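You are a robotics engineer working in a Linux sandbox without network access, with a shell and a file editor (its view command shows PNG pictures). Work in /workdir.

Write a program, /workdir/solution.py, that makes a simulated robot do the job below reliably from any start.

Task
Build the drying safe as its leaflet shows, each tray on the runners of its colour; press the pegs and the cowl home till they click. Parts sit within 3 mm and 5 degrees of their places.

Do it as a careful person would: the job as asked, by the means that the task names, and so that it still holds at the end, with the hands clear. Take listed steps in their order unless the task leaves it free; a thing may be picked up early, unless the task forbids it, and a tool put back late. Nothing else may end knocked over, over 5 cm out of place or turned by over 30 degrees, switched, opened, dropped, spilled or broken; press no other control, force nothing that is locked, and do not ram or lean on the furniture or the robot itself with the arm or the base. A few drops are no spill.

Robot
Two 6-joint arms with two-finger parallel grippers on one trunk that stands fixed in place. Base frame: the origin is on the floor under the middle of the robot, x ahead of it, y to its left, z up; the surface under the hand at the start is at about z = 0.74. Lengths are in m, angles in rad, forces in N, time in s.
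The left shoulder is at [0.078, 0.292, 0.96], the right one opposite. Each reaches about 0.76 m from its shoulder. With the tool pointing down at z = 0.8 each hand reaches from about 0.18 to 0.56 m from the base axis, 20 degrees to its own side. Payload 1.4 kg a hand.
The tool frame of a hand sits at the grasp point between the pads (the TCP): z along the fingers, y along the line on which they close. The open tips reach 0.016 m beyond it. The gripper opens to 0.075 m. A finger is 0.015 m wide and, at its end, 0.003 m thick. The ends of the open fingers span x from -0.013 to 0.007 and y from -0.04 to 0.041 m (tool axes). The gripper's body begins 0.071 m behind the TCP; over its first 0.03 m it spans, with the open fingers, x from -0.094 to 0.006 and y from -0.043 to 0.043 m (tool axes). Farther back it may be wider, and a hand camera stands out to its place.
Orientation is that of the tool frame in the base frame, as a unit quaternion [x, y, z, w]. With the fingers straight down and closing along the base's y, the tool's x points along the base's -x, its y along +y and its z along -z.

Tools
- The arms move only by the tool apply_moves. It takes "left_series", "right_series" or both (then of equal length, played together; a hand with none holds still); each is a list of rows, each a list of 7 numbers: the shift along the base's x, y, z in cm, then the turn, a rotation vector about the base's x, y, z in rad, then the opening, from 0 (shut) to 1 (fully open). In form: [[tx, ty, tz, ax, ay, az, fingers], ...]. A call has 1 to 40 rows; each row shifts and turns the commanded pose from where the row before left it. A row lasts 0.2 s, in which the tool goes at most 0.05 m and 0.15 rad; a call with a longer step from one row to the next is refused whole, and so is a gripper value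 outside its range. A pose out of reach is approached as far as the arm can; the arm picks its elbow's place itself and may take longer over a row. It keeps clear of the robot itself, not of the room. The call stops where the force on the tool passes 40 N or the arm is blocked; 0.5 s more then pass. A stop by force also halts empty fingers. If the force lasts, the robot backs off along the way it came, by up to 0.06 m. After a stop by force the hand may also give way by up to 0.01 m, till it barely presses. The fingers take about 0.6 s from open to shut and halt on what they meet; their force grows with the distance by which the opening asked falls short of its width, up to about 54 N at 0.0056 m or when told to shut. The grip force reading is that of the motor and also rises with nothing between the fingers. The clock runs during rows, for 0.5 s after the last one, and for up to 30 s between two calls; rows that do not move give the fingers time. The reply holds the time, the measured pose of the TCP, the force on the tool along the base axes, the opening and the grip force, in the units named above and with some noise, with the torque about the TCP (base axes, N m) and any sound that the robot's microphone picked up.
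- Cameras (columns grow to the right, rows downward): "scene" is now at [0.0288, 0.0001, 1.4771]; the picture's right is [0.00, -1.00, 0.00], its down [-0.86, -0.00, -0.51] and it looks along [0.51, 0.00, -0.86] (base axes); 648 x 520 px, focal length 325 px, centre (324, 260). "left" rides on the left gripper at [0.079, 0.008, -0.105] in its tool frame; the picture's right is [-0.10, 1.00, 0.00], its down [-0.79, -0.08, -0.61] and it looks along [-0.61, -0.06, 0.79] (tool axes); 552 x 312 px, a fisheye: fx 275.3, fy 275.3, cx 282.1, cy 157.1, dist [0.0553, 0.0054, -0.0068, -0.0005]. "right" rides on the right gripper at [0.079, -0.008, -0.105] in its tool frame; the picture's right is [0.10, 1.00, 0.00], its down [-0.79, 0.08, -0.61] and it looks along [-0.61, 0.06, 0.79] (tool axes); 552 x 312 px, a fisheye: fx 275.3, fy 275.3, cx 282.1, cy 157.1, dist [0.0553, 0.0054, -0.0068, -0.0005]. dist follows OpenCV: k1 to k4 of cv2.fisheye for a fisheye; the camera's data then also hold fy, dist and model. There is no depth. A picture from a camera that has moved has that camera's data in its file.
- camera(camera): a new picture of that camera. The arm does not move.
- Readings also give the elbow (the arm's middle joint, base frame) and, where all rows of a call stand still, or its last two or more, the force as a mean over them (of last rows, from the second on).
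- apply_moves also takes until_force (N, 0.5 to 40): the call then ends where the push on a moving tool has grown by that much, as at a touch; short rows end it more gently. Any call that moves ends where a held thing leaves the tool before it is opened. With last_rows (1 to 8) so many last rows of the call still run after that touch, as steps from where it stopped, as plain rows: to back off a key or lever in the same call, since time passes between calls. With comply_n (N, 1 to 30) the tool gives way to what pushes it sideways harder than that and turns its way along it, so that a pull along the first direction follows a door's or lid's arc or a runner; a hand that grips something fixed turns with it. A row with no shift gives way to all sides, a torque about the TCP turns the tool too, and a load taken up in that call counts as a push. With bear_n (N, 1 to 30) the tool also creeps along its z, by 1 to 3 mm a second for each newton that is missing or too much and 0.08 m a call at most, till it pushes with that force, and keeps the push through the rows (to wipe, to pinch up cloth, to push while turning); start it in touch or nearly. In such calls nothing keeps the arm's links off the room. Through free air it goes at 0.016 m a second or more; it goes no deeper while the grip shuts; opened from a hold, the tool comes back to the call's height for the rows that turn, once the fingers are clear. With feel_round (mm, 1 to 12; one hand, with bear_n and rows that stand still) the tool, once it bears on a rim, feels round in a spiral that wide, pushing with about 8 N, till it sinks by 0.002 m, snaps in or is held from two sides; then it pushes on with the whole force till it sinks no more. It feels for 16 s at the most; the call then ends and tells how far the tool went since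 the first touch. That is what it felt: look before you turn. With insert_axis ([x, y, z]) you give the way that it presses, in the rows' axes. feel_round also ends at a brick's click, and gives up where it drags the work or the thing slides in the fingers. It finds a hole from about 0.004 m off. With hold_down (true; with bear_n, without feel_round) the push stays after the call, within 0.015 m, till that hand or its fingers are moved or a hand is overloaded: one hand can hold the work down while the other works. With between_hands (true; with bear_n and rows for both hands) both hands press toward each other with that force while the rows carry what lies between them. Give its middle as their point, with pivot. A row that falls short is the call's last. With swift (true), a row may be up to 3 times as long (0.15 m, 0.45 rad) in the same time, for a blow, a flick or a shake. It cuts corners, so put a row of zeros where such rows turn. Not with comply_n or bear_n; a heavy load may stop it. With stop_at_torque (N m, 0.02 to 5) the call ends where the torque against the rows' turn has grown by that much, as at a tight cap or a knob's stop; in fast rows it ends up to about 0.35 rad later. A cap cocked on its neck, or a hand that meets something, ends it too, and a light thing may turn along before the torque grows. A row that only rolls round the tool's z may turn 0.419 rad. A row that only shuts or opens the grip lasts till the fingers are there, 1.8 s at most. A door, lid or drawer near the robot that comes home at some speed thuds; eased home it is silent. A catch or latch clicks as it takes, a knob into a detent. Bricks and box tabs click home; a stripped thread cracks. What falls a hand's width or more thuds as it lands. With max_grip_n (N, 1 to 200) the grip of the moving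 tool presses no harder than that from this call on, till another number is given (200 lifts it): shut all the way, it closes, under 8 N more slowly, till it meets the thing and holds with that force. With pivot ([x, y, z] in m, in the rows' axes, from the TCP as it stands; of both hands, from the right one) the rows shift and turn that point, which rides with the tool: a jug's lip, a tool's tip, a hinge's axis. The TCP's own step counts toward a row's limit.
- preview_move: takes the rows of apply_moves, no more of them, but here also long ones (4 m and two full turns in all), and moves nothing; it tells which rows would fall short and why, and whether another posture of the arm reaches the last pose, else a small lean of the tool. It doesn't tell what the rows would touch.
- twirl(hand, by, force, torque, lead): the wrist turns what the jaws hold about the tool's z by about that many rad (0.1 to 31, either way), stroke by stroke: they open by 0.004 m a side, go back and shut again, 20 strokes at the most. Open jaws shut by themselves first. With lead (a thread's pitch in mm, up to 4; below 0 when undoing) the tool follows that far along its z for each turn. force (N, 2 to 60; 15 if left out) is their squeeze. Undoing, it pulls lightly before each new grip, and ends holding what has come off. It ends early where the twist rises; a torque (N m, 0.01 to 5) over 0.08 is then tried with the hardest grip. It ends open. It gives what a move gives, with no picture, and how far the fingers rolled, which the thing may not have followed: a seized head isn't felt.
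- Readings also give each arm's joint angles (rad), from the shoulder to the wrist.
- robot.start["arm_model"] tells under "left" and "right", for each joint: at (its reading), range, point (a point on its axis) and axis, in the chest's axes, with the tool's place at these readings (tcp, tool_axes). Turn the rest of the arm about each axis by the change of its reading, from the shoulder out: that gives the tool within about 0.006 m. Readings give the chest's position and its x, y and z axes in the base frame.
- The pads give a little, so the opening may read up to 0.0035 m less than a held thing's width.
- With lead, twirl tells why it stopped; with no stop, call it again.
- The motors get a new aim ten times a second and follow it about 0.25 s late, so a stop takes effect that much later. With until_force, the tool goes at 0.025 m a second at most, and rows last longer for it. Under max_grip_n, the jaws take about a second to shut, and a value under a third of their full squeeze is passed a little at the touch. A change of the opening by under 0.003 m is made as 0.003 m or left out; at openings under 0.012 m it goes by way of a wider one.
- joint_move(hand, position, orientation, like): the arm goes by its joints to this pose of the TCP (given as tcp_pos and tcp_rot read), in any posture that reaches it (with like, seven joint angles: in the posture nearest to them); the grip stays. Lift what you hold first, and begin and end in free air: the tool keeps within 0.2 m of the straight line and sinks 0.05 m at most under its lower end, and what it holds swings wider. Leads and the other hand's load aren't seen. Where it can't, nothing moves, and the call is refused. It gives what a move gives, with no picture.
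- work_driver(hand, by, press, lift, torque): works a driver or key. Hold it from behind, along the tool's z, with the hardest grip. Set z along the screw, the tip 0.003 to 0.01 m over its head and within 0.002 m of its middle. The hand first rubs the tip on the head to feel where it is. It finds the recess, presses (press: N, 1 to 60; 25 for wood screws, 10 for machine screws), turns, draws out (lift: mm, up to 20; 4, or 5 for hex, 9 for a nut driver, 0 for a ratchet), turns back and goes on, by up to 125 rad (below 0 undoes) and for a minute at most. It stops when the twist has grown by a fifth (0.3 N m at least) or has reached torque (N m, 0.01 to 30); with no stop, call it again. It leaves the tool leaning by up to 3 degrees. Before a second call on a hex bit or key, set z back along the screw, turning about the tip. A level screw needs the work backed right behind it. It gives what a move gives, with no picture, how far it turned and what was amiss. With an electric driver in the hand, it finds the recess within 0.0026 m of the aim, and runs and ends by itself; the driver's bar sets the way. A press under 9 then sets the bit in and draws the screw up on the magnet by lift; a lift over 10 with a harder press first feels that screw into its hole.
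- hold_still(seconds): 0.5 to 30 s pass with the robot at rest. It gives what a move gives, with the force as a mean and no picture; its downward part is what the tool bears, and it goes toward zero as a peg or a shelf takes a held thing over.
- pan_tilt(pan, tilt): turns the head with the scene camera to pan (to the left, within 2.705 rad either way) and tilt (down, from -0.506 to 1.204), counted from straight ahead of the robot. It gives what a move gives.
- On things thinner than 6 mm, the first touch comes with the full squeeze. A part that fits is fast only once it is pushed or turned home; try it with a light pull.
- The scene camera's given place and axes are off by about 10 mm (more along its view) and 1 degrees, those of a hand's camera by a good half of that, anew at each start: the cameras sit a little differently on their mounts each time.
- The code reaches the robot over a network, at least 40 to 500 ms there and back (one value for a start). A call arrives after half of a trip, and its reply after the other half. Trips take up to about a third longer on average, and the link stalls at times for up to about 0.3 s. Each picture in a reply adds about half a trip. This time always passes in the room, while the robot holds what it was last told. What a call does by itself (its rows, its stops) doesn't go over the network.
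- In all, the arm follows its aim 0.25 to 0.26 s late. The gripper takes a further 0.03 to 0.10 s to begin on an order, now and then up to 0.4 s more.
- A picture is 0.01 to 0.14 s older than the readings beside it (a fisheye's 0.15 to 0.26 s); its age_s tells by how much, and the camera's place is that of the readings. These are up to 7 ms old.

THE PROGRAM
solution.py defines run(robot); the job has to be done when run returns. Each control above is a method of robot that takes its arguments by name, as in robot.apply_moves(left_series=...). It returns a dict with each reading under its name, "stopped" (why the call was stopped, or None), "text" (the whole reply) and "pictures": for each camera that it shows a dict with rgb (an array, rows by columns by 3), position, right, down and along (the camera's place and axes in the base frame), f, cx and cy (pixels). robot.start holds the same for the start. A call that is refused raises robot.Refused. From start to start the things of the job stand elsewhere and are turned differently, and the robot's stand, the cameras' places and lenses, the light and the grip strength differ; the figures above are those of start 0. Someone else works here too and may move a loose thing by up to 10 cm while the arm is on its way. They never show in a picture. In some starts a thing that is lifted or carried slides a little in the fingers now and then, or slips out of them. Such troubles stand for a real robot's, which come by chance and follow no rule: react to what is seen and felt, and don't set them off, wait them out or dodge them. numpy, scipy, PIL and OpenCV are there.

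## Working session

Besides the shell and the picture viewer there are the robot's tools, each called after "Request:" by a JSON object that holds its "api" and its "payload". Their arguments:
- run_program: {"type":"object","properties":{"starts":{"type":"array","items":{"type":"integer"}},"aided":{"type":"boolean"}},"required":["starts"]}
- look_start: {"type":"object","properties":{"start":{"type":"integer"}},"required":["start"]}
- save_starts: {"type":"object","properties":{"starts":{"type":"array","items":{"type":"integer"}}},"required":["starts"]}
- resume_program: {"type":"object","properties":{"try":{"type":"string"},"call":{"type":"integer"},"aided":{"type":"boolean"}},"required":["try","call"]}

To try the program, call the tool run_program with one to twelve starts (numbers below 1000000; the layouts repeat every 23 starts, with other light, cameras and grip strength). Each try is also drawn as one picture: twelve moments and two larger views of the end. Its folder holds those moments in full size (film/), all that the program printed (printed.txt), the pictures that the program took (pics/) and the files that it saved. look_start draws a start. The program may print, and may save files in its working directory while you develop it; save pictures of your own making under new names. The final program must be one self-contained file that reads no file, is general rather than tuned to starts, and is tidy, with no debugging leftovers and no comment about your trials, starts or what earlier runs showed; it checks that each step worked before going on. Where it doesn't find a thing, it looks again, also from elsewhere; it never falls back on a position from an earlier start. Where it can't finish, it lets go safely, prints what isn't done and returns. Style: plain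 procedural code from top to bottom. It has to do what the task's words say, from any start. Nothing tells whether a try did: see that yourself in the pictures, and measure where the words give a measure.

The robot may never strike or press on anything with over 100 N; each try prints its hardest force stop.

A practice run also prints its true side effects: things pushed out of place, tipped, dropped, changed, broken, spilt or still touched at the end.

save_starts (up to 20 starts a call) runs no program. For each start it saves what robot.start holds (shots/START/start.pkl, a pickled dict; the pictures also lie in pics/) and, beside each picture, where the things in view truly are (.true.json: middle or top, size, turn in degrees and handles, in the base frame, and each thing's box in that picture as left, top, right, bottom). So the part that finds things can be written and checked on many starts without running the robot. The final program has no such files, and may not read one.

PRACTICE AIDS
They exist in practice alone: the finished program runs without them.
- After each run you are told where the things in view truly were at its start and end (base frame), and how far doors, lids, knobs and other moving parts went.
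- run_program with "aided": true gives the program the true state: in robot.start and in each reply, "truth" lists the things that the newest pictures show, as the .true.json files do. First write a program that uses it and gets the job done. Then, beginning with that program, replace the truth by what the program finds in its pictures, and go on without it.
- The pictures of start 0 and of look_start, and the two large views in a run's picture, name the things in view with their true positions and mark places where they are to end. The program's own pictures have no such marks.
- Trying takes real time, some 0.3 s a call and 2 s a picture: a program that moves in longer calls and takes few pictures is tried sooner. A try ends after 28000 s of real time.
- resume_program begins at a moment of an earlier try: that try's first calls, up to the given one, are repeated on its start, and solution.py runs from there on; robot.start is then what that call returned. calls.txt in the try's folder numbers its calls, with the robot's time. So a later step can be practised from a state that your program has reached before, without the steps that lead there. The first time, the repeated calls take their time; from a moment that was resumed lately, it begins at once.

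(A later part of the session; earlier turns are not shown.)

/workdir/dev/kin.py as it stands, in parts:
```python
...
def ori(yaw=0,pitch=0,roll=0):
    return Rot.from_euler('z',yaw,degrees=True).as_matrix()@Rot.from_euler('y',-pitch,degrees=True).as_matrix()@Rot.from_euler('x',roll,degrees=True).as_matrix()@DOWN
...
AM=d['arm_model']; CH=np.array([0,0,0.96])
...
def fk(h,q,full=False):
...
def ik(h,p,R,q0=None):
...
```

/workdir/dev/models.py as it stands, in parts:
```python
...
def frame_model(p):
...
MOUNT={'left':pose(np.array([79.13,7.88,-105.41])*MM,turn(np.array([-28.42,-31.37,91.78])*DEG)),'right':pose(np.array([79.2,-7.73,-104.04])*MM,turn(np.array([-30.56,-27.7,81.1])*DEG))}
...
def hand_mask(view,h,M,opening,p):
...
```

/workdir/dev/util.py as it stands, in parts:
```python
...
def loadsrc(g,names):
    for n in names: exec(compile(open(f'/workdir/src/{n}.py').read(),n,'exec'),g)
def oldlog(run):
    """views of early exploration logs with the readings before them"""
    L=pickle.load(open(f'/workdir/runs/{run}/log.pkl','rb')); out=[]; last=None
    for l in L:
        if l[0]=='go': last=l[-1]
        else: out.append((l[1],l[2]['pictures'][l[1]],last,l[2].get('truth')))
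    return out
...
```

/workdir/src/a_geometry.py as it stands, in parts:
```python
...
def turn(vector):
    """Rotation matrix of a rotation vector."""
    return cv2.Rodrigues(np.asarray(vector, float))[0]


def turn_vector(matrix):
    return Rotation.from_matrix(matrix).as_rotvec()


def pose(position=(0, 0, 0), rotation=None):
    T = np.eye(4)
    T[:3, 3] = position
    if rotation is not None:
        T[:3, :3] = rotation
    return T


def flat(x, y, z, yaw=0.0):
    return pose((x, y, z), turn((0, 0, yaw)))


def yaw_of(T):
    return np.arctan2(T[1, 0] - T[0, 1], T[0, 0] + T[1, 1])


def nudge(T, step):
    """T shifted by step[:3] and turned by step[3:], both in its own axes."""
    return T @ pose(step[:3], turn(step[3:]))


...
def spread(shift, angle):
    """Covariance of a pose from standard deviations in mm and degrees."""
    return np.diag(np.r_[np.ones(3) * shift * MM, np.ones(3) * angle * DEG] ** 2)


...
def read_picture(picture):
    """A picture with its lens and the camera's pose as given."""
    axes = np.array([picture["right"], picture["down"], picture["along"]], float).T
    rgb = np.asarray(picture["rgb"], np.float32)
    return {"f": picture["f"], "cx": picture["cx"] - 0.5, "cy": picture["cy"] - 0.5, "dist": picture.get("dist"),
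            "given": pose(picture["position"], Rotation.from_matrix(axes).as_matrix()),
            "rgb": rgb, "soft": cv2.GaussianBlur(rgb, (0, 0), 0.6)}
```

```bash
cd /workdir/dev; cat > t8.py <<'E'
from util import *
import kin
from scipy.optimize import least_squares
G=globals(); loadsrc(G,['a_geometry'])
D=pickle.load(open('/workdir/out/arm.pkl','rb'))
def grav(h,q):
    p,R,P,A=kin.fk(h,q,True); hand=p+R@[-0.03,0,-0.11]
    ms=[(1,(P[1]+P[2])/2,1.4),(2,(P[2]+P[3])/2,1.0),(3,P[4],0.5),(4,P[5],0.4),(5,hand,0.7)]
    return np.array([sum(m*A[j]@np.cross(c-P[j],[0,0,-9.8]) for k,c,m in ms if k>=j) for j in range(6)])
def model(h,q,x,use):
    x=x*use; p,R=kin.fk(h,q+x[:6]*0.03+x[6:12]*grav(h,q)*np.array([0,.005,.005,.02,.02,.05]))
    return pose(x[12:15]*0.01,turn(np.r_[x[15:17],0]*0.003))@nudge(pose(p,R),x[17:23]*np.r_[[.005]*3,[.005]*3])
for name,idx in [('off',range(6)),('off+tool',[*range(6),*range(17,23)]),('off+base',[*range(6),12,13,14]),('off+grav',range(12)),('off+base+tool',[*range(6),*range(12,23)]),('off+grav+tool',[*range(12),*range(17,23)]),('all',range(23))]:
    use=np.zeros(23); use[list(idx)]=1
    for h in D:
        def res(x): return np.r_[np.concatenate([gap(model(h,q,x,use),T)*np.r_[[2000]*3,[57/.15]*3] for q,T,*_ in D[h]]),x]
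        s=least_squares(res,np.zeros(23),loss='soft_l1'); r=s.fun[:-23].reshape(-1,6)*np.r_[[.5]*3,[.15]*3]
        print(name,h,len(r),round(s.cost),1.48*np.median(np.abs(r),0), s.x if name in('all','off+base','off+grav+tool') else '')
E
python3 t8.py
```

```text
off left 24 234 [1.69 1.43 1.98 0.21 0.27 0.17] 
off right 43 310 [1.03 0.63 0.84 0.17 0.16 0.15] 
off+tool left 24 208 [1.07 1.46 1.46 0.21 0.23 0.17] 
off+tool right 43 295 [0.93 0.75 0.78 0.14 0.14 0.13] 
off+base left 24 144 [0.94 0.49 0.81 0.26 0.26 0.18] [ 0.02 -0.21  0.55 -1.7   0.25  0.79  0.   -0.   -0.    0.   -0.    0.   -0.75 -0.    0.41  0.    0.    0.    0.    0.    0.    0.    0.  ]
off+base right 43 298 [0.81 0.94 0.66 0.17 0.15 0.13] [-0.02 -0.15  0.33 -0.5  -0.13 -0.49  0.    0.   -0.    0.   -0.   -0.   -0.13 -0.01  0.2   0.    0.    0.    0.    0.    0.    0.    0.  ]
off+grav left 24 166 [0.67 1.42 0.91 0.23 0.24 0.15] 
off+grav right 43 267 [0.57 0.57 0.49 0.17 0.1  0.13] 
off+base+tool left 24 123 [0.6  0.56 0.65 0.08 0.2  0.15] 
off+base+tool right 43 260 [0.82 0.79 0.32 0.06 0.1  0.13] 
off+grav+tool left 24 160 [0.86 1.25 0.9  0.2  0.25 0.17] [ 0.26 -2.28  1.82 -1.68  0.29  0.99 -0.    0.62 -0.39  0.3  -0.94  0.03 -0.    0.   -0.   -0.    0.    0.07  0.31  0.1  -0.17  0.04 -0.13]
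off+grav+tool right 43 258 [0.46 0.63 0.57 0.14 0.07 0.14] [-0.   -0.73  0.32 -0.39 -0.11 -0.45 -0.    0.26 -0.05  0.4   0.07 -0.05  0.   -0.   -0.   -0.    0.    0.07  0.03 -0.09 -0.25 -0.58 -0.07]
all left 24 100 [0.44 0.55 0.27 0.08 0.12 0.15] [ 0.03 -0.59  0.53 -1.51  0.31  0.79 -0.    0.3  -0.25  0.45 -1.91 -0.02  0.06 -0.2   0.17 -0.49 -2.86  0.2   0.05  0.17  0.44  0.29 -0.11]
all right 43 238 [0.54 0.58 0.3  0.08 0.07 0.12] [-0.06 -0.39  0.28 -0.45 -0.18 -0.47 -0.    0.21 -0.03  0.37  0.41  0.09  0.73 -0.06 -0.1  -0.45 -2.86  0.1  -0.04 -0.04 -0.46  0.08 -0.07]
```

```bash
cd /workdir
cd dev; export OMP_NUM_THREADS=1; cat > t9.py <<'E'
from util import *
G=globals(); loadsrc(G,['a_geometry','c_edges']); exec(open('/workdir/dev/models.py').read())
gp,TF=pickle.load(open('/workdir/out/fing.pkl','rb')); P,O,C=pickle.load(open('/workdir/out/ba.pkl','rb')); F=frame_model(P['frame'])
V=oldlog('007_start0')[32:]; M=inv(TF[0,'right']); first=None
for c,p,r,_ in V:
    v=read_picture(p); v['hidden']=hand_mask(v,c,M,r[c+'_opening'],gp); tool=pose(r['right_tcp_pos'],Rotation.from_quat(r['right_tcp_rot']).as_matrix()); t2=v['given']@inv(MOUNT[c])
    f=fit(v,F,inv(tool@M)@O[0],spread(5,1)); tt=O[0]@inv(f['pose'])@inv(M)
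    print((tool[:3,3]-[.47,-.07,.93])*1000,(tt-tool)[:3,3]*1000,(tt-t2)[:3,3]*1000,turn_vector(tt[:3,:3]@t2[:3,:3].T)/DEG,round(f['quality'],2))
print(np.sqrt(np.diag(inv(f['info'])))*[1e3,1e3,1e3,57,57,57])
for s in range(23):
    d=pickle.load(open(f'/workdir/shots/{s}/start.pkl','rb')); v=read_picture(d['pictures']['scene']); best=None
    for x in(.49,.52,.55,.58):
        for y in(-.09,-.06,-.03,0):
            f=fit(v,F,inv(v['given'])@flat(x,y,.74),spread([12,12,3],[.5,.5,3]))
            if best is None or f['quality']>best['quality']: best=f
    W=v['given']@best['pose']; print(s,(W[:3,3]*1000).round(),round(yaw_of(W)/DEG,1),round(best['quality'],2),end=' | ')
E
python3 t9.py
```

```text
[-2.2 -1.3  0.9] [-2.07  0.33  2.33] [-1.23 -0.4   1.87] [-0.   -0.45  0.86] 0.66
[2.3 0.6 1.1] [-2.35  0.78  1.82] [-1.73  0.71  1.75] [ 0.08 -0.49  0.99] 0.68
[5.8 1.4 1.7] [-2.61  1.32  1.78] [-1.99  0.95  1.55] [ 0.2  -0.5   1.04] 0.66
[ 4.   0.9 -1.2] [-2.03  0.49  1.64] [-1.57  0.25  1.43] [ 0.09 -0.47  0.9 ] 0.66
[ 0.   0.2 -1.9] [-1.56 -0.38  2.11] [-1.07 -0.33  1.78] [-0.11 -0.47  0.78] 0.66
[-3.5 -0.4 -0.5] [-2.52 -0.03  0.8 ] [-0.96 -0.51  1.69] [ 0.   -0.41  0.81] 0.65
[-8.   0.8 -1. ] [-1.44 -0.43  1.82] [-1.08 -0.24  1.76] [-0.03 -0.42  0.74] 0.65
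[-4.4  0.4  1.3] [-2.55  1.2   1.91] [-1.62  0.61  1.98] [ 0.08 -0.45  0.96] 0.66
[-1.1  1.4  1.2] [-2.69  1.12  1.77] [-1.96  1.28  1.69] [ 0.13 -0.47  0.98] 0.64
[0.2 4.7 2.4] [-1.62 -0.94  1.48] [-0.7  -0.8   1.48] [ 0.21 -0.49  0.82] 0.65
[-0.5  7.9  1.4] [-1.5  -0.52  2.09] [-1.01 -0.62  1.84] [ 0.1  -0.48  0.78] 0.63
[0.5 6.3 1.4] [-2.55  0.83  1.69] [-1.6   0.61  1.31] [ 0.15 -0.47  1.  ] 0.63
[-0.4  1.9 -1.5] [-2.62  1.07  1.21] [-1.6   1.02  1.34] [ 0.19 -0.45  1.02] 0.66
[ 0.4 -2.9 -0.9] [-2.72  1.1   1.56] [-1.81  1.01  1.48] [ 0.01 -0.47  1.02] 0.65
[ 0.  -6.6 -1. ] [-2.59  1.06  1.7 ] [-1.86  1.07  1.7 ] [ 0.05 -0.44  0.98] 0.65
[-0.6 -4.3  0.2] [-1.39 -0.73  1.46] [-0.93 -0.47  1.75] [-0.01 -0.45  0.8 ] 0.64
[ 0.1 -0.4  1.9] [-1.33 -0.71  2.21] [-0.89 -0.95  1.71] [ 0.09 -0.51  0.75] 0.66
[ 0.  -0.6  5.4] [-1.53 -0.55  1.81] [-1.19 -0.63  1.82] [-0.01 -0.47  0.79] 0.65
[ 0.3 -0.5  8.4] [-1.76 -0.42  2.06] [-1.13 -0.61  1.55] [-0.03 -0.49  0.75] 0.65
[ 0.6 -0.1  8.4] [-1.81 -0.56  2.08] [-1.15 -0.72  1.61] [-0.03 -0.5   0.77] 0.66
[0.1 0.2 4.5] [-1.45 -0.37  2.15] [-1.   -0.63  1.86] [-0.06 -0.48  0.75] 0.68
[0.4 0.3 0.8] [-1.68 -0.38  2.05] [-1.09 -0.07  2.13] [-0.07 -0.49  0.78] 0.66
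[ 0.3  0.5 -3.3] [-1.55 -0.19  2.15] [-0.84 -0.12  2.  ] [-0.06 -0.46  0.78] 0.67
[-0.1  0.1 -3.2] [-1.94 -0.07  2.14] [-1.07 -0.08  1.85] [-0.1  -0.46  0.79] 0.67
[-0.6 -0.2 -0.5] [-1.72 -0.12  1.97] [-1.12 -0.38  1.75] [ 0.02 -0.45  0.81] 0.65
[0.11 0.08 0.09 0.05 0.05 0.03]
0 [514. -58. 716.] -0.7 0.63 | 1 [528. -67. 762.] 0.3 0.7 | 2 [541. -56. 737.] 0.6 0.73 | 3 [525. -65. 742.] -0.6 0.72 | 4 [539. -60. 754.] -0.3 0.69 | 5 [532. -56. 729.] 0.4 0.7 | 6 [532. -55. 750.] 0.3 0.66 | 7 [520. -41. 741.] 0.1 0.7 | 8 [528. -54. 747.] 0.3 0.67 | 9 [527. -40. 737.] 0.2 0.63 | 10 [523. -66. 742.] -0.2 0.66 | 11 [515. -59. 735.] -0.0 0.65 | 12 [520. -73. 744.] -0.1 0.68 | 13 [522. -53. 730.] 0.1 0.62 | 14 [541. -58. 748.] -0.8 0.75 | 15 [517. -56. 744.] -0.5 0.61 | 16 [499. -35. 729.] -0.3 0.69 | 17 [522. -55. 727.] 0.3 0.73 | 18 [526. -51. 751.] 1.4 0.65 | 19 [525. -50. 749.] 0.4 0.7 | 20 [517. -65. 726.] 0.4 0.61 | 21 [535. -40. 727.] 0.4 0.63 | 22 [545. -64. 730.] -0.5 0.69 | 
```

```bash
cd /workdir
cd dev; cat > t4.py <<'E'
from util import *
import kin
def ok(h,p,R):
    best=-1
    for q5 in(0,-1.5,1.5):
        q0=np.array(kin.AM[h]['at'])[kin.J].copy(); q0[5]=q5; q0[1]=.6;q0[2]=1.2;q0[3]=.7
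        q,e,m=kin.ik(h,np.array(p),R,q0)
        if e<1e-3 and m>best: best=m
    return best
P=range(0,81,10)
def row(name,h,xy,yaw,zs=(0.85,0.965)):
    print(f'{name:28s}',h[0],yaw,' '.join(f"{min(ok(h,[*xy,z],kin.ori(yaw,p)) for z in zs):5.2f}" for p in P))
print(' '*34,list(P))
row('left screen','right',(.527,.016),0); row('left screen near','right',(.50,.016),0); row('right screen','right',(.527,-.116),0)
row('left screen','left',(.527,.016),0)
for dy in(0,-.02,-.04):
    row(f'back {dy}','right',(.593,-.05+dy),90); row(f'back {dy}','right',(.593,-.05+dy),-90)
for dy in(0,.03): row(f'back {dy}','left',(.593,-.05+dy),-90)
row('front','right',(.461,-.05),90);row('front','right',(.461,-.05),-90);row('front','left',(.461,-.05),-90)
row('tray','left',(.527,-.05),0,(.775,.84)); row('tray','right',(.527,-.05),0,(.775,.84))
for y in(0,30,60): row('roof','right',(.527,-.05),y,(.875,.92))
for y in(0,-20,-40): row('cowl','left',(.527,-.05),y,(.89,.93))
for y in(0,-30): row('peg BL','left',(.5945,.0175),y,(.87,.92)); row('peg FR','left',(.46,-.1175),y,(.87,.92))
row('peg FR','right',(.46,-.1175),25,(.87,.92));row('peg BL','right',(.5945,.0175),30,(.87,.92))
for xy,y in(((.593,-.33),36),((.593,-.2),-32),((.55,-.28),0)): row('stand','right',xy,y,(.845,.89))
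row('cowl pick','left',(.707,.28),0,(.76,.8));row('root pick','left',(.64,.16),-6,(.76,.8))
E
python3 t4.py
```

```text
                                   [0, 10, 20, 30, 40, 50, 60, 70, 80]
left screen                  r 0 -1.00 -1.00 -1.00 -1.00  0.60  0.97  0.91  0.82  0.64
left screen near             r 0 -1.00 -1.00 -1.00  0.24  0.68  0.99  0.88  0.78  0.60
right screen                 r 0 -1.00 -1.00  0.21  0.60  0.92  1.15  0.98  0.73  0.35
left screen                  l 0 -1.00 -1.00 -1.00  0.25  0.72  1.05  0.95  0.87  0.56
back 0                       r 90 -1.00 -1.00 -1.00 -1.00 -1.00 -1.00 -1.00  0.21  0.21
back 0                       r -90 -1.00 -1.00 -1.00 -1.00 -1.00 -1.00 -1.00 -1.00 -1.00
back -0.02                   r 90 -1.00 -1.00 -1.00 -1.00 -1.00 -1.00 -1.00 -1.00  0.19
back -0.02                   r -90 -1.00 -1.00 -1.00 -1.00 -1.00 -1.00 -1.00 -1.00 -1.00
back -0.04                   r 90 -1.00 -1.00 -1.00 -1.00 -1.00 -1.00 -1.00 -1.00  0.17
back -0.04                   r -90 -1.00 -1.00 -1.00 -1.00 -1.00 -1.00 -1.00 -1.00 -1.00
back 0                       l -90 -1.00 -1.00 -1.00 -1.00 -1.00 -1.00 -1.00 -1.00  0.35
back 0.03                    l -90 -1.00 -1.00 -1.00 -1.00 -1.00 -1.00 -1.00 -1.00  0.31
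front                        r 90 -1.00 -1.00  0.14  0.33  0.50  0.67  0.57  0.40  0.25
front                        r -90 -1.00 -1.00 -1.00 -1.00 -1.00 -1.00 -1.00 -1.00 -1.00
front                        l -90 -1.00 -1.00 -1.00 -1.00  0.49  0.77  0.68  0.55  0.45
tray                         l 0 -1.00 -1.00 -1.00  0.49  0.96  0.98  0.87  0.78  0.57
tray                         r 0 -1.00 -1.00  0.60  0.93  1.18  1.09  0.99  0.64  0.29
roof                         r 0 -1.00 -1.00  0.19  0.65  0.97  1.09  1.00  0.93  0.56
roof                         r 30 -1.00 -1.00  0.31  0.76  1.10  1.26  1.07  0.79  0.44
roof                         r 60 -1.00 -1.00  0.12  0.62  0.94  1.04  0.94  0.85  0.60
cowl                         l 0 -1.00 -1.00 -1.00 -1.00  0.61  0.98  0.87  0.78  0.71
cowl                         l -20 -1.00 -1.00 -1.00 -1.00  0.85  1.23  1.22  1.01  0.66
cowl                         l -40 -1.00 -1.00 -1.00 -1.00  0.90  1.28  1.31  0.97  0.62
peg BL                       l 0 -1.00 -1.00 -1.00 -1.00  0.54  1.04  1.02  0.96  0.74
peg FR                       l 0 -1.00 -1.00 -1.00 -1.00  0.48  0.86  0.73  0.61  0.52
peg BL                       l -30 -1.00 -1.00 -1.00 -1.00  0.78  1.20  1.30  0.96  0.62
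peg FR                       l -30 -1.00 -1.00 -1.00  0.28  0.92  1.28  1.23  0.94  0.59
peg FR                       r 25  0.01  0.37  0.67  0.96  1.02  0.83  0.65  0.52  0.19
peg BL                       r 30 -1.00 -1.00 -1.00 -1.00  0.49  1.06  1.25  1.00  0.67
stand                        r 36 -1.00 -1.00  0.26  0.65  0.94  0.94  0.82  0.72  0.62
stand                        r -32 -1.00 -1.00 -1.00  0.57  0.86  0.90  0.77  0.66  0.57
stand                        r 0 -1.00  0.26  0.65  0.97  1.23  1.02  0.85  0.60  0.22
cowl pick                    l 0 -1.00 -1.00 -1.00 -1.00  0.54  0.87  0.92  0.84  0.53
root pick                    l -6 -1.00 -1.00 -1.00  0.71  0.99  1.06  1.00  0.67  0.36
```

```bash
cd /workdir; ls -la . src dev out runs | head -150
```

```text
.:
total 44
drwxr-xr-x  9 agent agent 4096 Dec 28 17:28 .
drwxr-xr-x 22 root  root  4096 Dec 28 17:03 ..
drwxr-xr-x  2 agent agent 4096 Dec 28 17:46 dev
drwxr-xr-x  2 agent agent 4096 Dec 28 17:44 out
drwxr-xr-x  2 agent agent 4096 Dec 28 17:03 pics
drwxr-xr-x  7 agent agent 4096 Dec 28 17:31 runs
drwxr-xr-x 25 agent agent 4096 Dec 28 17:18 shots
-rw-r--r--  1 agent agent 3625 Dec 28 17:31 solution.py
drwxr-xr-x  2 agent agent 4096 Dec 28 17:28 src
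drwxr-xr-x  3 agent agent 4096 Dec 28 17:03 start0

dev:
total 88
drwxr-xr-x 2 agent agent 4096 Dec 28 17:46 .
drwxr-xr-x 9 agent agent 4096 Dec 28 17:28 ..
-rw-r--r-- 1 agent agent  945 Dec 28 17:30 ba.py
-rw-r--r-- 1 agent agent 1416 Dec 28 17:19 base0.py
-rw-r--r-- 1 agent agent 2991 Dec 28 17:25 base1.py
-rw-r--r-- 1 agent agent  194 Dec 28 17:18 crop.py
-rw-r--r-- 1 agent agent 2273 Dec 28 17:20 kin.py
-rw-r--r-- 1 agent agent 4755 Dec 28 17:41 models.py
-rw-r--r-- 1 agent agent  597 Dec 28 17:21 mont.py
-rw-r--r-- 1 agent agent  514 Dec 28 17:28 t1.py
-rw-r--r-- 1 agent agent 2220 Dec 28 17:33 t2.py
-rw-r--r-- 1 agent agent 2577 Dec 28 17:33 t3.py
-rw-r--r-- 1 agent agent 1536 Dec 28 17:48 t4.py
-rw-r--r-- 1 agent agent 4752 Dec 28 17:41 t5.py
-rw-r--r-- 1 agent agent  215 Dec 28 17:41 t6.py
-rw-r--r-- 1 agent agent  817 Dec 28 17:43 t7.py
-rw-r--r-- 1 agent agent 1309 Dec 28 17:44 t8.py
-rw-r--r-- 1 agent agent 1262 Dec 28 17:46 t9.py
-rw-r--r-- 1 agent agent 2076 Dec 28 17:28 util.py
-rw-r--r-- 1 agent agent  622 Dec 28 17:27 zoom.py

out:
total 8452
drwxr-xr-x 2 agent agent    4096 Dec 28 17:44 .
drwxr-xr-x 9 agent agent    4096 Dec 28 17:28 ..
-rw-r--r-- 1 agent agent 2898182 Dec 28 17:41 a.png
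-rw-r--r-- 1 agent agent  247331 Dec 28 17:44 arm.pkl
-rw-r--r-- 1 agent agent 1055054 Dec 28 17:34 b.png
-rw-r--r-- 1 agent agent   16679 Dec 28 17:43 ba.pkl
-rw-r--r-- 1 agent agent     487 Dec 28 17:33 f0.pkl
-rw-r--r-- 1 agent agent    8488 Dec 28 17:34 fing.pkl
-rw-r--r-- 1 agent agent 2289842 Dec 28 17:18 m0.png
-rw-r--r-- 1 agent agent 2108481 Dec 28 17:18 m1.png

runs:
total 28
drwxr-xr-x 7 agent agent 4096 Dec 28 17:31 .
drwxr-xr-x 9 agent agent 4096 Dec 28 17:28 ..
drwxr-xr-x 3 agent agent 4096 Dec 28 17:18 003_start1
drwxr-xr-x 4 agent agent 4096 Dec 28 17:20 004_start0
drwxr-xr-x 4 agent agent 4096 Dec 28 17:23 005_start0
drwxr-xr-x 4 agent agent 4096 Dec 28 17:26 006_start0
drwxr-xr-x 4 agent agent 4096 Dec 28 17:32 007_start0

src:
total 24
drwxr-xr-x 2 agent agent  4096 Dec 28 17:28 .
drwxr-xr-x 9 agent agent  4096 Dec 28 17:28 ..
-rw-r--r-- 1 agent agent  3652 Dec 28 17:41 a_geometry.py
-rw-r--r-- 1 agent agent 10407 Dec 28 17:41 c_edges.py
```

```bash
cd /workdir; cat src/a_geometry.py src/c_edges.py
```

```text
import cv2
import numpy as np
from scipy.ndimage import gaussian_filter1d
from scipy.spatial.transform import Rotation

inv = np.linalg.inv
norm = np.linalg.norm
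MM = 0.001
DEG = np.pi / 180


# ---------------------------------------------------------------- poses

def turn(vector):
    """Rotation matrix of a rotation vector."""
    return cv2.Rodrigues(np.asarray(vector, float))[0]


def turn_vector(matrix):
    return Rotation.from_matrix(matrix).as_rotvec()


def pose(position=(0, 0, 0), rotation=None):
    T = np.eye(4)
    T[:3, 3] = position
    if rotation is not None:
        T[:3, :3] = rotation
    return T


def flat(x, y, z, yaw=0.0):
    return pose((x, y, z), turn((0, 0, yaw)))


def yaw_of(T):
    return np.arctan2(T[1, 0] - T[0, 1], T[0, 0] + T[1, 1])


def nudge(T, step):
    """T shifted by step[:3] and turned by step[3:], both in its own axes."""
    return T @ pose(step[:3], turn(step[3:]))


def gap(A, B):
    """The step with which nudge takes A to B."""
    D = inv(A) @ B
    return np.r_[D[:3, 3], turn_vector(D[:3, :3])]


def carry(T, points):
    return np.asarray(points) @ T[:3, :3].T + T[:3, 3]


def unit(v):
    return v / (norm(v, axis=-1, keepdims=True) + 1e-12)


def spread(shift, angle):
    """Covariance of a pose from standard deviations in mm and degrees."""
    return np.diag(np.r_[np.ones(3) * shift * MM, np.ones(3) * angle * DEG] ** 2)


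def adjoint(T):
    """Maps a step in the axes of A @ T to the same motion as a step in the axes of A."""
    R, t = T[:3, :3], T[:3, 3]
    return np.block([[R, np.cross(t, R.T).T], [np.zeros((3, 3)), R]])


# ---------------------------------------------------------------- cameras

def project(lens, points):
    """Pixels of points that are given in the camera's axes."""
    x, y, z = points[..., 0], points[..., 1], points[..., 2]
    if lens["dist"] is None:
        scale = lens["f"] / np.maximum(z, 1e-3)
    else:
        r = np.hypot(x, y) + 1e-9
        t = np.minimum(np.arctan2(r, z), 1.45)
        k, t2 = lens["dist"], t * t
        scale = lens["f"] * t * (1 + t2 * (k[0] + t2 * (k[1] + t2 * (k[2] + t2 * k[3])))) / r
    return np.stack([x * scale + lens["cx"], y * scale + lens["cy"]], -1)


def sight_lines(lens, pixels):
    """Unit rays, in the camera's axes, through pixels."""
    x = (pixels[..., 0] - lens["cx"]) / lens["f"]
    y = (pixels[..., 1] - lens["cy"]) / lens["f"]
    if lens["dist"] is None:
        return unit(np.stack([x, y, np.ones_like(x)], -1))
    r = np.hypot(x, y) + 1e-9
    t, k = r.copy(), lens["dist"]
    for _ in range(6):
        t2 = t * t
        t = r / (1 + t2 * (k[0] + t2 * (k[1] + t2 * (k[2] + t2 * k[3]))))
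    return np.stack([x / r * np.sin(t), y / r * np.sin(t), np.cos(t)], -1)


def sample(image, pixels):
    """Bilinear values of an image at an (n, m, 2) array of pixels."""
    return cv2.remap(image, pixels.astype(np.float32), None, cv2.INTER_LINEAR, borderMode=cv2.BORDER_REPLICATE)


def within(image, pixels, margin=0):
    h, w = image.shape[:2]
    u, v = pixels[..., 0], pixels[..., 1]
    return (u >= margin) & (u <= w - 1 - margin) & (v >= margin) & (v <= h - 1 - margin)


def read_picture(picture):
    """A picture with its lens and the camera's pose as given."""
    axes = np.array([picture["right"], picture["down"], picture["along"]], float).T
    rgb = np.asarray(picture["rgb"], np.float32)
    return {"f": picture["f"], "cx": picture["cx"] - 0.5, "cy": picture["cy"] - 0.5, "dist": picture.get("dist"),
            "given": pose(picture["position"], Rotation.from_matrix(axes).as_matrix()),
            "rgb": rgb, "soft": cv2.GaussianBlur(rgb, (0, 0), 0.6)}


# ---------------------------------------------------------------- fitting shapes to pictures

def shape(boxes=(), lathes=(), holes=(), step=2.0):
    """A part made of boxes (x0, x1, y0, y1, z0, z1, paint), upright lathed pieces (x, y, [(z, radius), ...], paint)
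    and round holes (x, y, z, radius), all in mm, with points along its edges."""
    blocks = np.array([b[:6] for b in boxes], float).reshape(-1, 3, 2)
    low, high = blocks.min(2) * MM, blocks.max(2) * MM
    paints = np.array([b[6] for b in boxes], int)
    lathes = [(np.array([x, y]) * MM, np.array(profile, float) * MM, paint) for x, y, profile, paint in lathes]
    eye, points, along, out = np.eye(3), [], [], []
    corners = np.array([(1, 1), (-1, 1), (-1, -1), (1, -1)])
    for lo, hi in zip(low, high):
        for a in range(3):
            b, c = (a + 1) % 3, (a + 2) % 3
            n = max(1, int((hi[a] - lo[a]) / (step * MM)))
            around = corners[:, :1] * eye[b] + corners[:, 1:] * eye[c]
            for sign in around:
                p = (lo + hi) / 2 + sign * (hi - lo) / 2 + np.outer((np.arange(n) + 0.5) / n - 0.5, eye[a]) * (hi - lo)
                probes = (p[:, None] + around * 0.1 * MM)[:, :, None]
                fill = (((probes > low) & (probes < high)).all(-1) * (paints + 1)).max(-1)
                smooth = ((fill == fill[:, [1, 0, 3, 2]]).all(1)) | ((fill == fill[:, [3, 2, 1, 0]]).all(1))
                keep = ~smooth & (fill == 0).any(1)
                points.append(p[keep])
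                along.append(np.tile(eye[a], (keep.sum(), 1)))
                out.append(unit((fill[keep] == 0) @ around))
    circles = [(np.r_[c, z], r) for c, profile, _ in lathes for z, r in profile if r > MM]
    for centre, r in circles + [(np.array(h[:3]) * MM, h[3] * MM) for h in holes]:
        a = np.linspace(0, 2 * np.pi, max(12, int(2 * np.pi * r / (0.7 * step * MM))), endpoint=False)
        radial = np.c_[np.cos(a), np.sin(a), 0 * a]
        points.append(centre + r * radial)
        along.append(np.cross(eye[2], radial))
        out.append(radial + eye[2] * 0.7)
    return {"low": low, "high": high, "paints": paints, "lathes": lathes, "step": step * MM,
            "points": np.vstack(points), "along": np.vstack(along), "out": np.vstack(out)}


def blocked(part, points, eye):
    """Which points have the part between them and the eye; all in the part's axes."""
    ray = eye - points
    hit = np.zeros(len(points), bool)
    if len(part["low"]):
        near, far = 0.0, 1.0
        for a in range(3):
            rate = (1 / np.where(np.abs(ray[:, a]) < 1e-9, 1e-9, ray[:, a]))[:, None]
            t0, t1 = (part["low"][:, a] - points[:, a, None]) * rate, (part["high"][:, a] - points[:, a, None]) * rate
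            near, far = np.maximum(near, np.minimum(t0, t1)), np.minimum(far, np.maximum(t0, t1))
        hit |= (near < far).any(1)
    way = unit(ray)
    for centre, profile, _ in part["lathes"]:
        middle = np.r_[centre, (profile[0, 0] + profile[-1, 0]) / 2]
        size = np.hypot(profile[:, 1].max(), profile[-1, 0] - middle[2])
        t = ((middle - points) * way).sum(1)
        close = np.flatnonzero(norm(points + way * t[:, None] - middle, axis=1) < size)
        t = np.maximum(t[close, None] + np.linspace(-size, size, 50), 0)
        p = points[close, None] + way[close, None] * t[..., None]
        radius = np.interp(p[..., 2], profile[:, 0], profile[:, 1], left=0, right=0)
        hit[close] |= (norm(p[..., :2] - centre, axis=-1) < radius).any(1)
    return hit


def outlines(part, eye):
    """Points, directions and outward directions of the part's edges, with the flanks of its lathed pieces."""
    points, along, out = [part["points"]], [part["along"]], [part["out"]]
    for centre, profile, _ in part["lathes"]:
        d = eye[:2] - centre
        for (z0, r0), (z1, r1) in zip(profile[:-1], profile[1:]):
            if z1 - z0 < 0.5 * MM:
                continue
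            slope = (r1 - r0) / (z1 - z0)
            cosine = (r0 + slope * (eye[2] - z0)) / (norm(d) + 1e-9)
            if abs(cosine) > 0.98:
                continue
            n = max(1, int(np.hypot(z1 - z0, r1 - r0) / (0.6 * part["step"])))
            s = ((np.arange(n) + 0.5) / n)[:, None]
            for side in (-1, 1):
                a = np.arctan2(d[1], d[0]) + side * np.arccos(cosine)
                radial = np.array([np.cos(a), np.sin(a), 0])
                p0, p1 = np.r_[centre, z0] + r0 * radial, np.r_[centre, z1] + r1 * radial
                points.append(p0 + s * (p1 - p0))
                along.append(np.tile(unit(p1 - p0), (n, 1)))
                out.append(np.tile(unit(radial - [0, 0, slope]), (n, 1)))
    return np.vstack(points), np.vstack(along), np.vstack(out)


def seen_edges(view, part, T, others=()):
    """The edge points of a part at pose T (camera's axes) that show in a view, and their directions."""
    eye = inv(T)[:3, 3]
    points, along, out = outlines(part, eye)
    pixels = project(view, carry(T, points))
    keep = within(view["rgb"], pixels, 3) & (carry(T, points)[:, 2] > 0.02)
    keep &= norm(np.cross(along, unit(eye - points)), axis=1) > 0.15
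    if "hidden" in view:
        keep[keep] = ~view["hidden"][tuple(np.round(pixels[keep, ::-1]).astype(int).T)]
    lifted = points + 0.25 * MM * out
    keep[keep] = ~blocked(part, lifted[keep], eye)
    for other, place in others:
        keep[keep] = ~blocked(other, carry(inv(place) @ T, lifted[keep]), inv(place)[:3, 3])
    return points[keep], along[keep]


def edge_geometry(view, T, points, along):
    """Pixels and normals of edge points, and how far each moves along its normal for a step of the pose."""
    p = carry(T, points)
    pixels = project(view, p)
    rate = np.stack([(project(view, p + T[:3, a] * 1e-5) - pixels) * 1e5 for a in range(3)], -1)
    tangent = unit((rate * along[:, None]).sum(-1))
    normals = np.c_[-tangent[:, 1], tangent[:, 0]]
    shift = (rate * normals[..., None]).sum(1)
    return pixels, normals, np.c_[shift, np.cross(points, shift)]


def edge_peaks(view, pixels, normals, reach):
    """Offsets and firmness (0 where there is none) of the picture's edges along each normal, every half pixel."""
    s = np.arange(-2 * reach - 1, 2 * reach + 2) / 2
    lines = pixels[:, None] + normals[:, None] * s[:, None]
    tangent = np.c_[normals[:, 1], -normals[:, 0]][:, None]
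    tones = sum(sample(view["soft"], lines + k * tangent) for k in (-1.3, 0, 1.3)) / 3
    change = tones[:, 2:] - tones[:, :-2]
    grey = change.mean(-1, keepdims=True)
    e = np.sqrt(grey[..., 0] ** 2 + 3 * ((change - grey) ** 2).mean(-1))
    a, b, c = e[:, :-2], e[:, 1:-1], e[:, 2:]
    contrast = b / (tones[:, 2:-2].mean(-1) + 30)
    peak = (b > a) & (b >= c) & (contrast > 0.018) & within(view["rgb"], lines[:, 2:-2], 2)
    offsets = s[2:-2] + peak * 0.25 * (c - a) / np.maximum(2 * b - a - c, 1e-9)
    return offsets, peak * contrast ** 2 / (contrast ** 2 + 0.055 ** 2)


def best_steps(view, T, points, along, cov, rng, count):
    """The likeliest steps from T, found by annealed random search over how well the edges agree."""
    pixels, normals, jac = edge_geometry(view, T, points, along)
    root = np.linalg.cholesky(cov + 1e-14 * np.eye(6))
    moves = jac @ root
    sigma = max(np.sqrt((moves ** 2).sum(1).mean()), 0.5)
    reach = int(np.clip(3.5 * sigma, 5, 45))
    _, firm = edge_peaks(view, pixels, normals, reach)
    first = np.arange(len(points))[:, None] * firm.shape[1]
    values, vectors = np.linalg.eigh(moves.T @ moves / len(points))
    z = np.c_[np.zeros(6), rng.normal(size=(6, 1500))]
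    blur = np.clip(sigma / 3, 1.0, 4.0)
    while True:
        table = gaussian_filter1d(firm, 2 * blur, axis=1, mode="constant") * 5 * blur
        table = np.tanh(table)
        table = (table - gaussian_filter1d(table, 8 * blur, axis=1)).ravel()
        stride = vectors / np.sqrt(values / blur ** 2 + 3)
        for _ in range(3):
            index = np.clip(np.rint(2 * (moves @ z + reach) - 1), 0, firm.shape[1] - 1).astype(int)
            score = table[first + index].sum(0) / np.sqrt(len(points)) - 0.06 * (z ** 2).sum(0)
            z = z[:, np.argsort(-score)]
            kept = []
            left = np.ones(z.shape[1], bool)
            while left.any() and len(kept) < 12:
                kept.append(z[:, np.argmax(left)])
                left &= (values[:, None] * (vectors.T @ (z - kept[-1][:, None])) ** 2).sum(0) > (1.5 * blur) ** 2
            kept = np.array(kept).T
            z = np.c_[kept, np.repeat(kept, 50, 1) + 0.6 * stride @ rng.normal(size=(6, 50 * kept.shape[1]))]
        if blur <= 1.0:
            return (root @ kept[:, :count]).T
        blur = max(1.0, blur / 1.7)


def settle(view, T, points, along, prior, cov):
    """Draws the pose to the nearest edges. Returns it with its information matrix and the matches' firmness."""
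    weight = inv(cov + 1e-14 * np.eye(6))
    rows = np.arange(len(points))
    for width in (2.0, 1.5, 1.2, 0.9, 0.7, 0.7):
        pixels, normals, jac = edge_geometry(view, T, points, along)
        offsets, firm = edge_peaks(view, pixels, normals, 5)
        like = firm * np.exp(-0.5 * (offsets / width) ** 2)
        best = like.argmax(1)
        w, r = like[rows, best], offsets[rows, best]
        info = (jac.T * w) @ jac
        T = nudge(T, np.linalg.solve(info + weight, (jac.T * w) @ r + weight @ gap(T, prior)))
    return T, info, w, r


def fit(view, part, prior, cov, others=()):
    """The pose of a part in the camera's axes, near a prior with this covariance; None if too little of it shows."""
    rng = np.random.default_rng(0)
    points, along = seen_edges(view, part, prior, others)
    if len(points) < 15:
        return None
    some = rng.permutation(len(points))[:450]
    best = None
    for step in best_steps(view, prior, points[some], along[some], cov, rng, 4):
        T, _, w, _ = settle(view, nudge(prior, step), points[some], along[some], prior, cov)
        off = gap(prior, T)
        score = w.sum() / np.sqrt(len(w)) - 0.06 * off @ np.linalg.solve(cov + 1e-14 * np.eye(6), off)
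        if best is None or score > best[0]:
            best = score, T
    points, along = seen_edges(view, part, best[1], others)
    if len(points) < 15:
        return None
    T, info, w, r = settle(view, best[1], points, along, prior, cov)
    return {"pose": T, "info": info, "quality": w.mean(), "count": len(w)}
```

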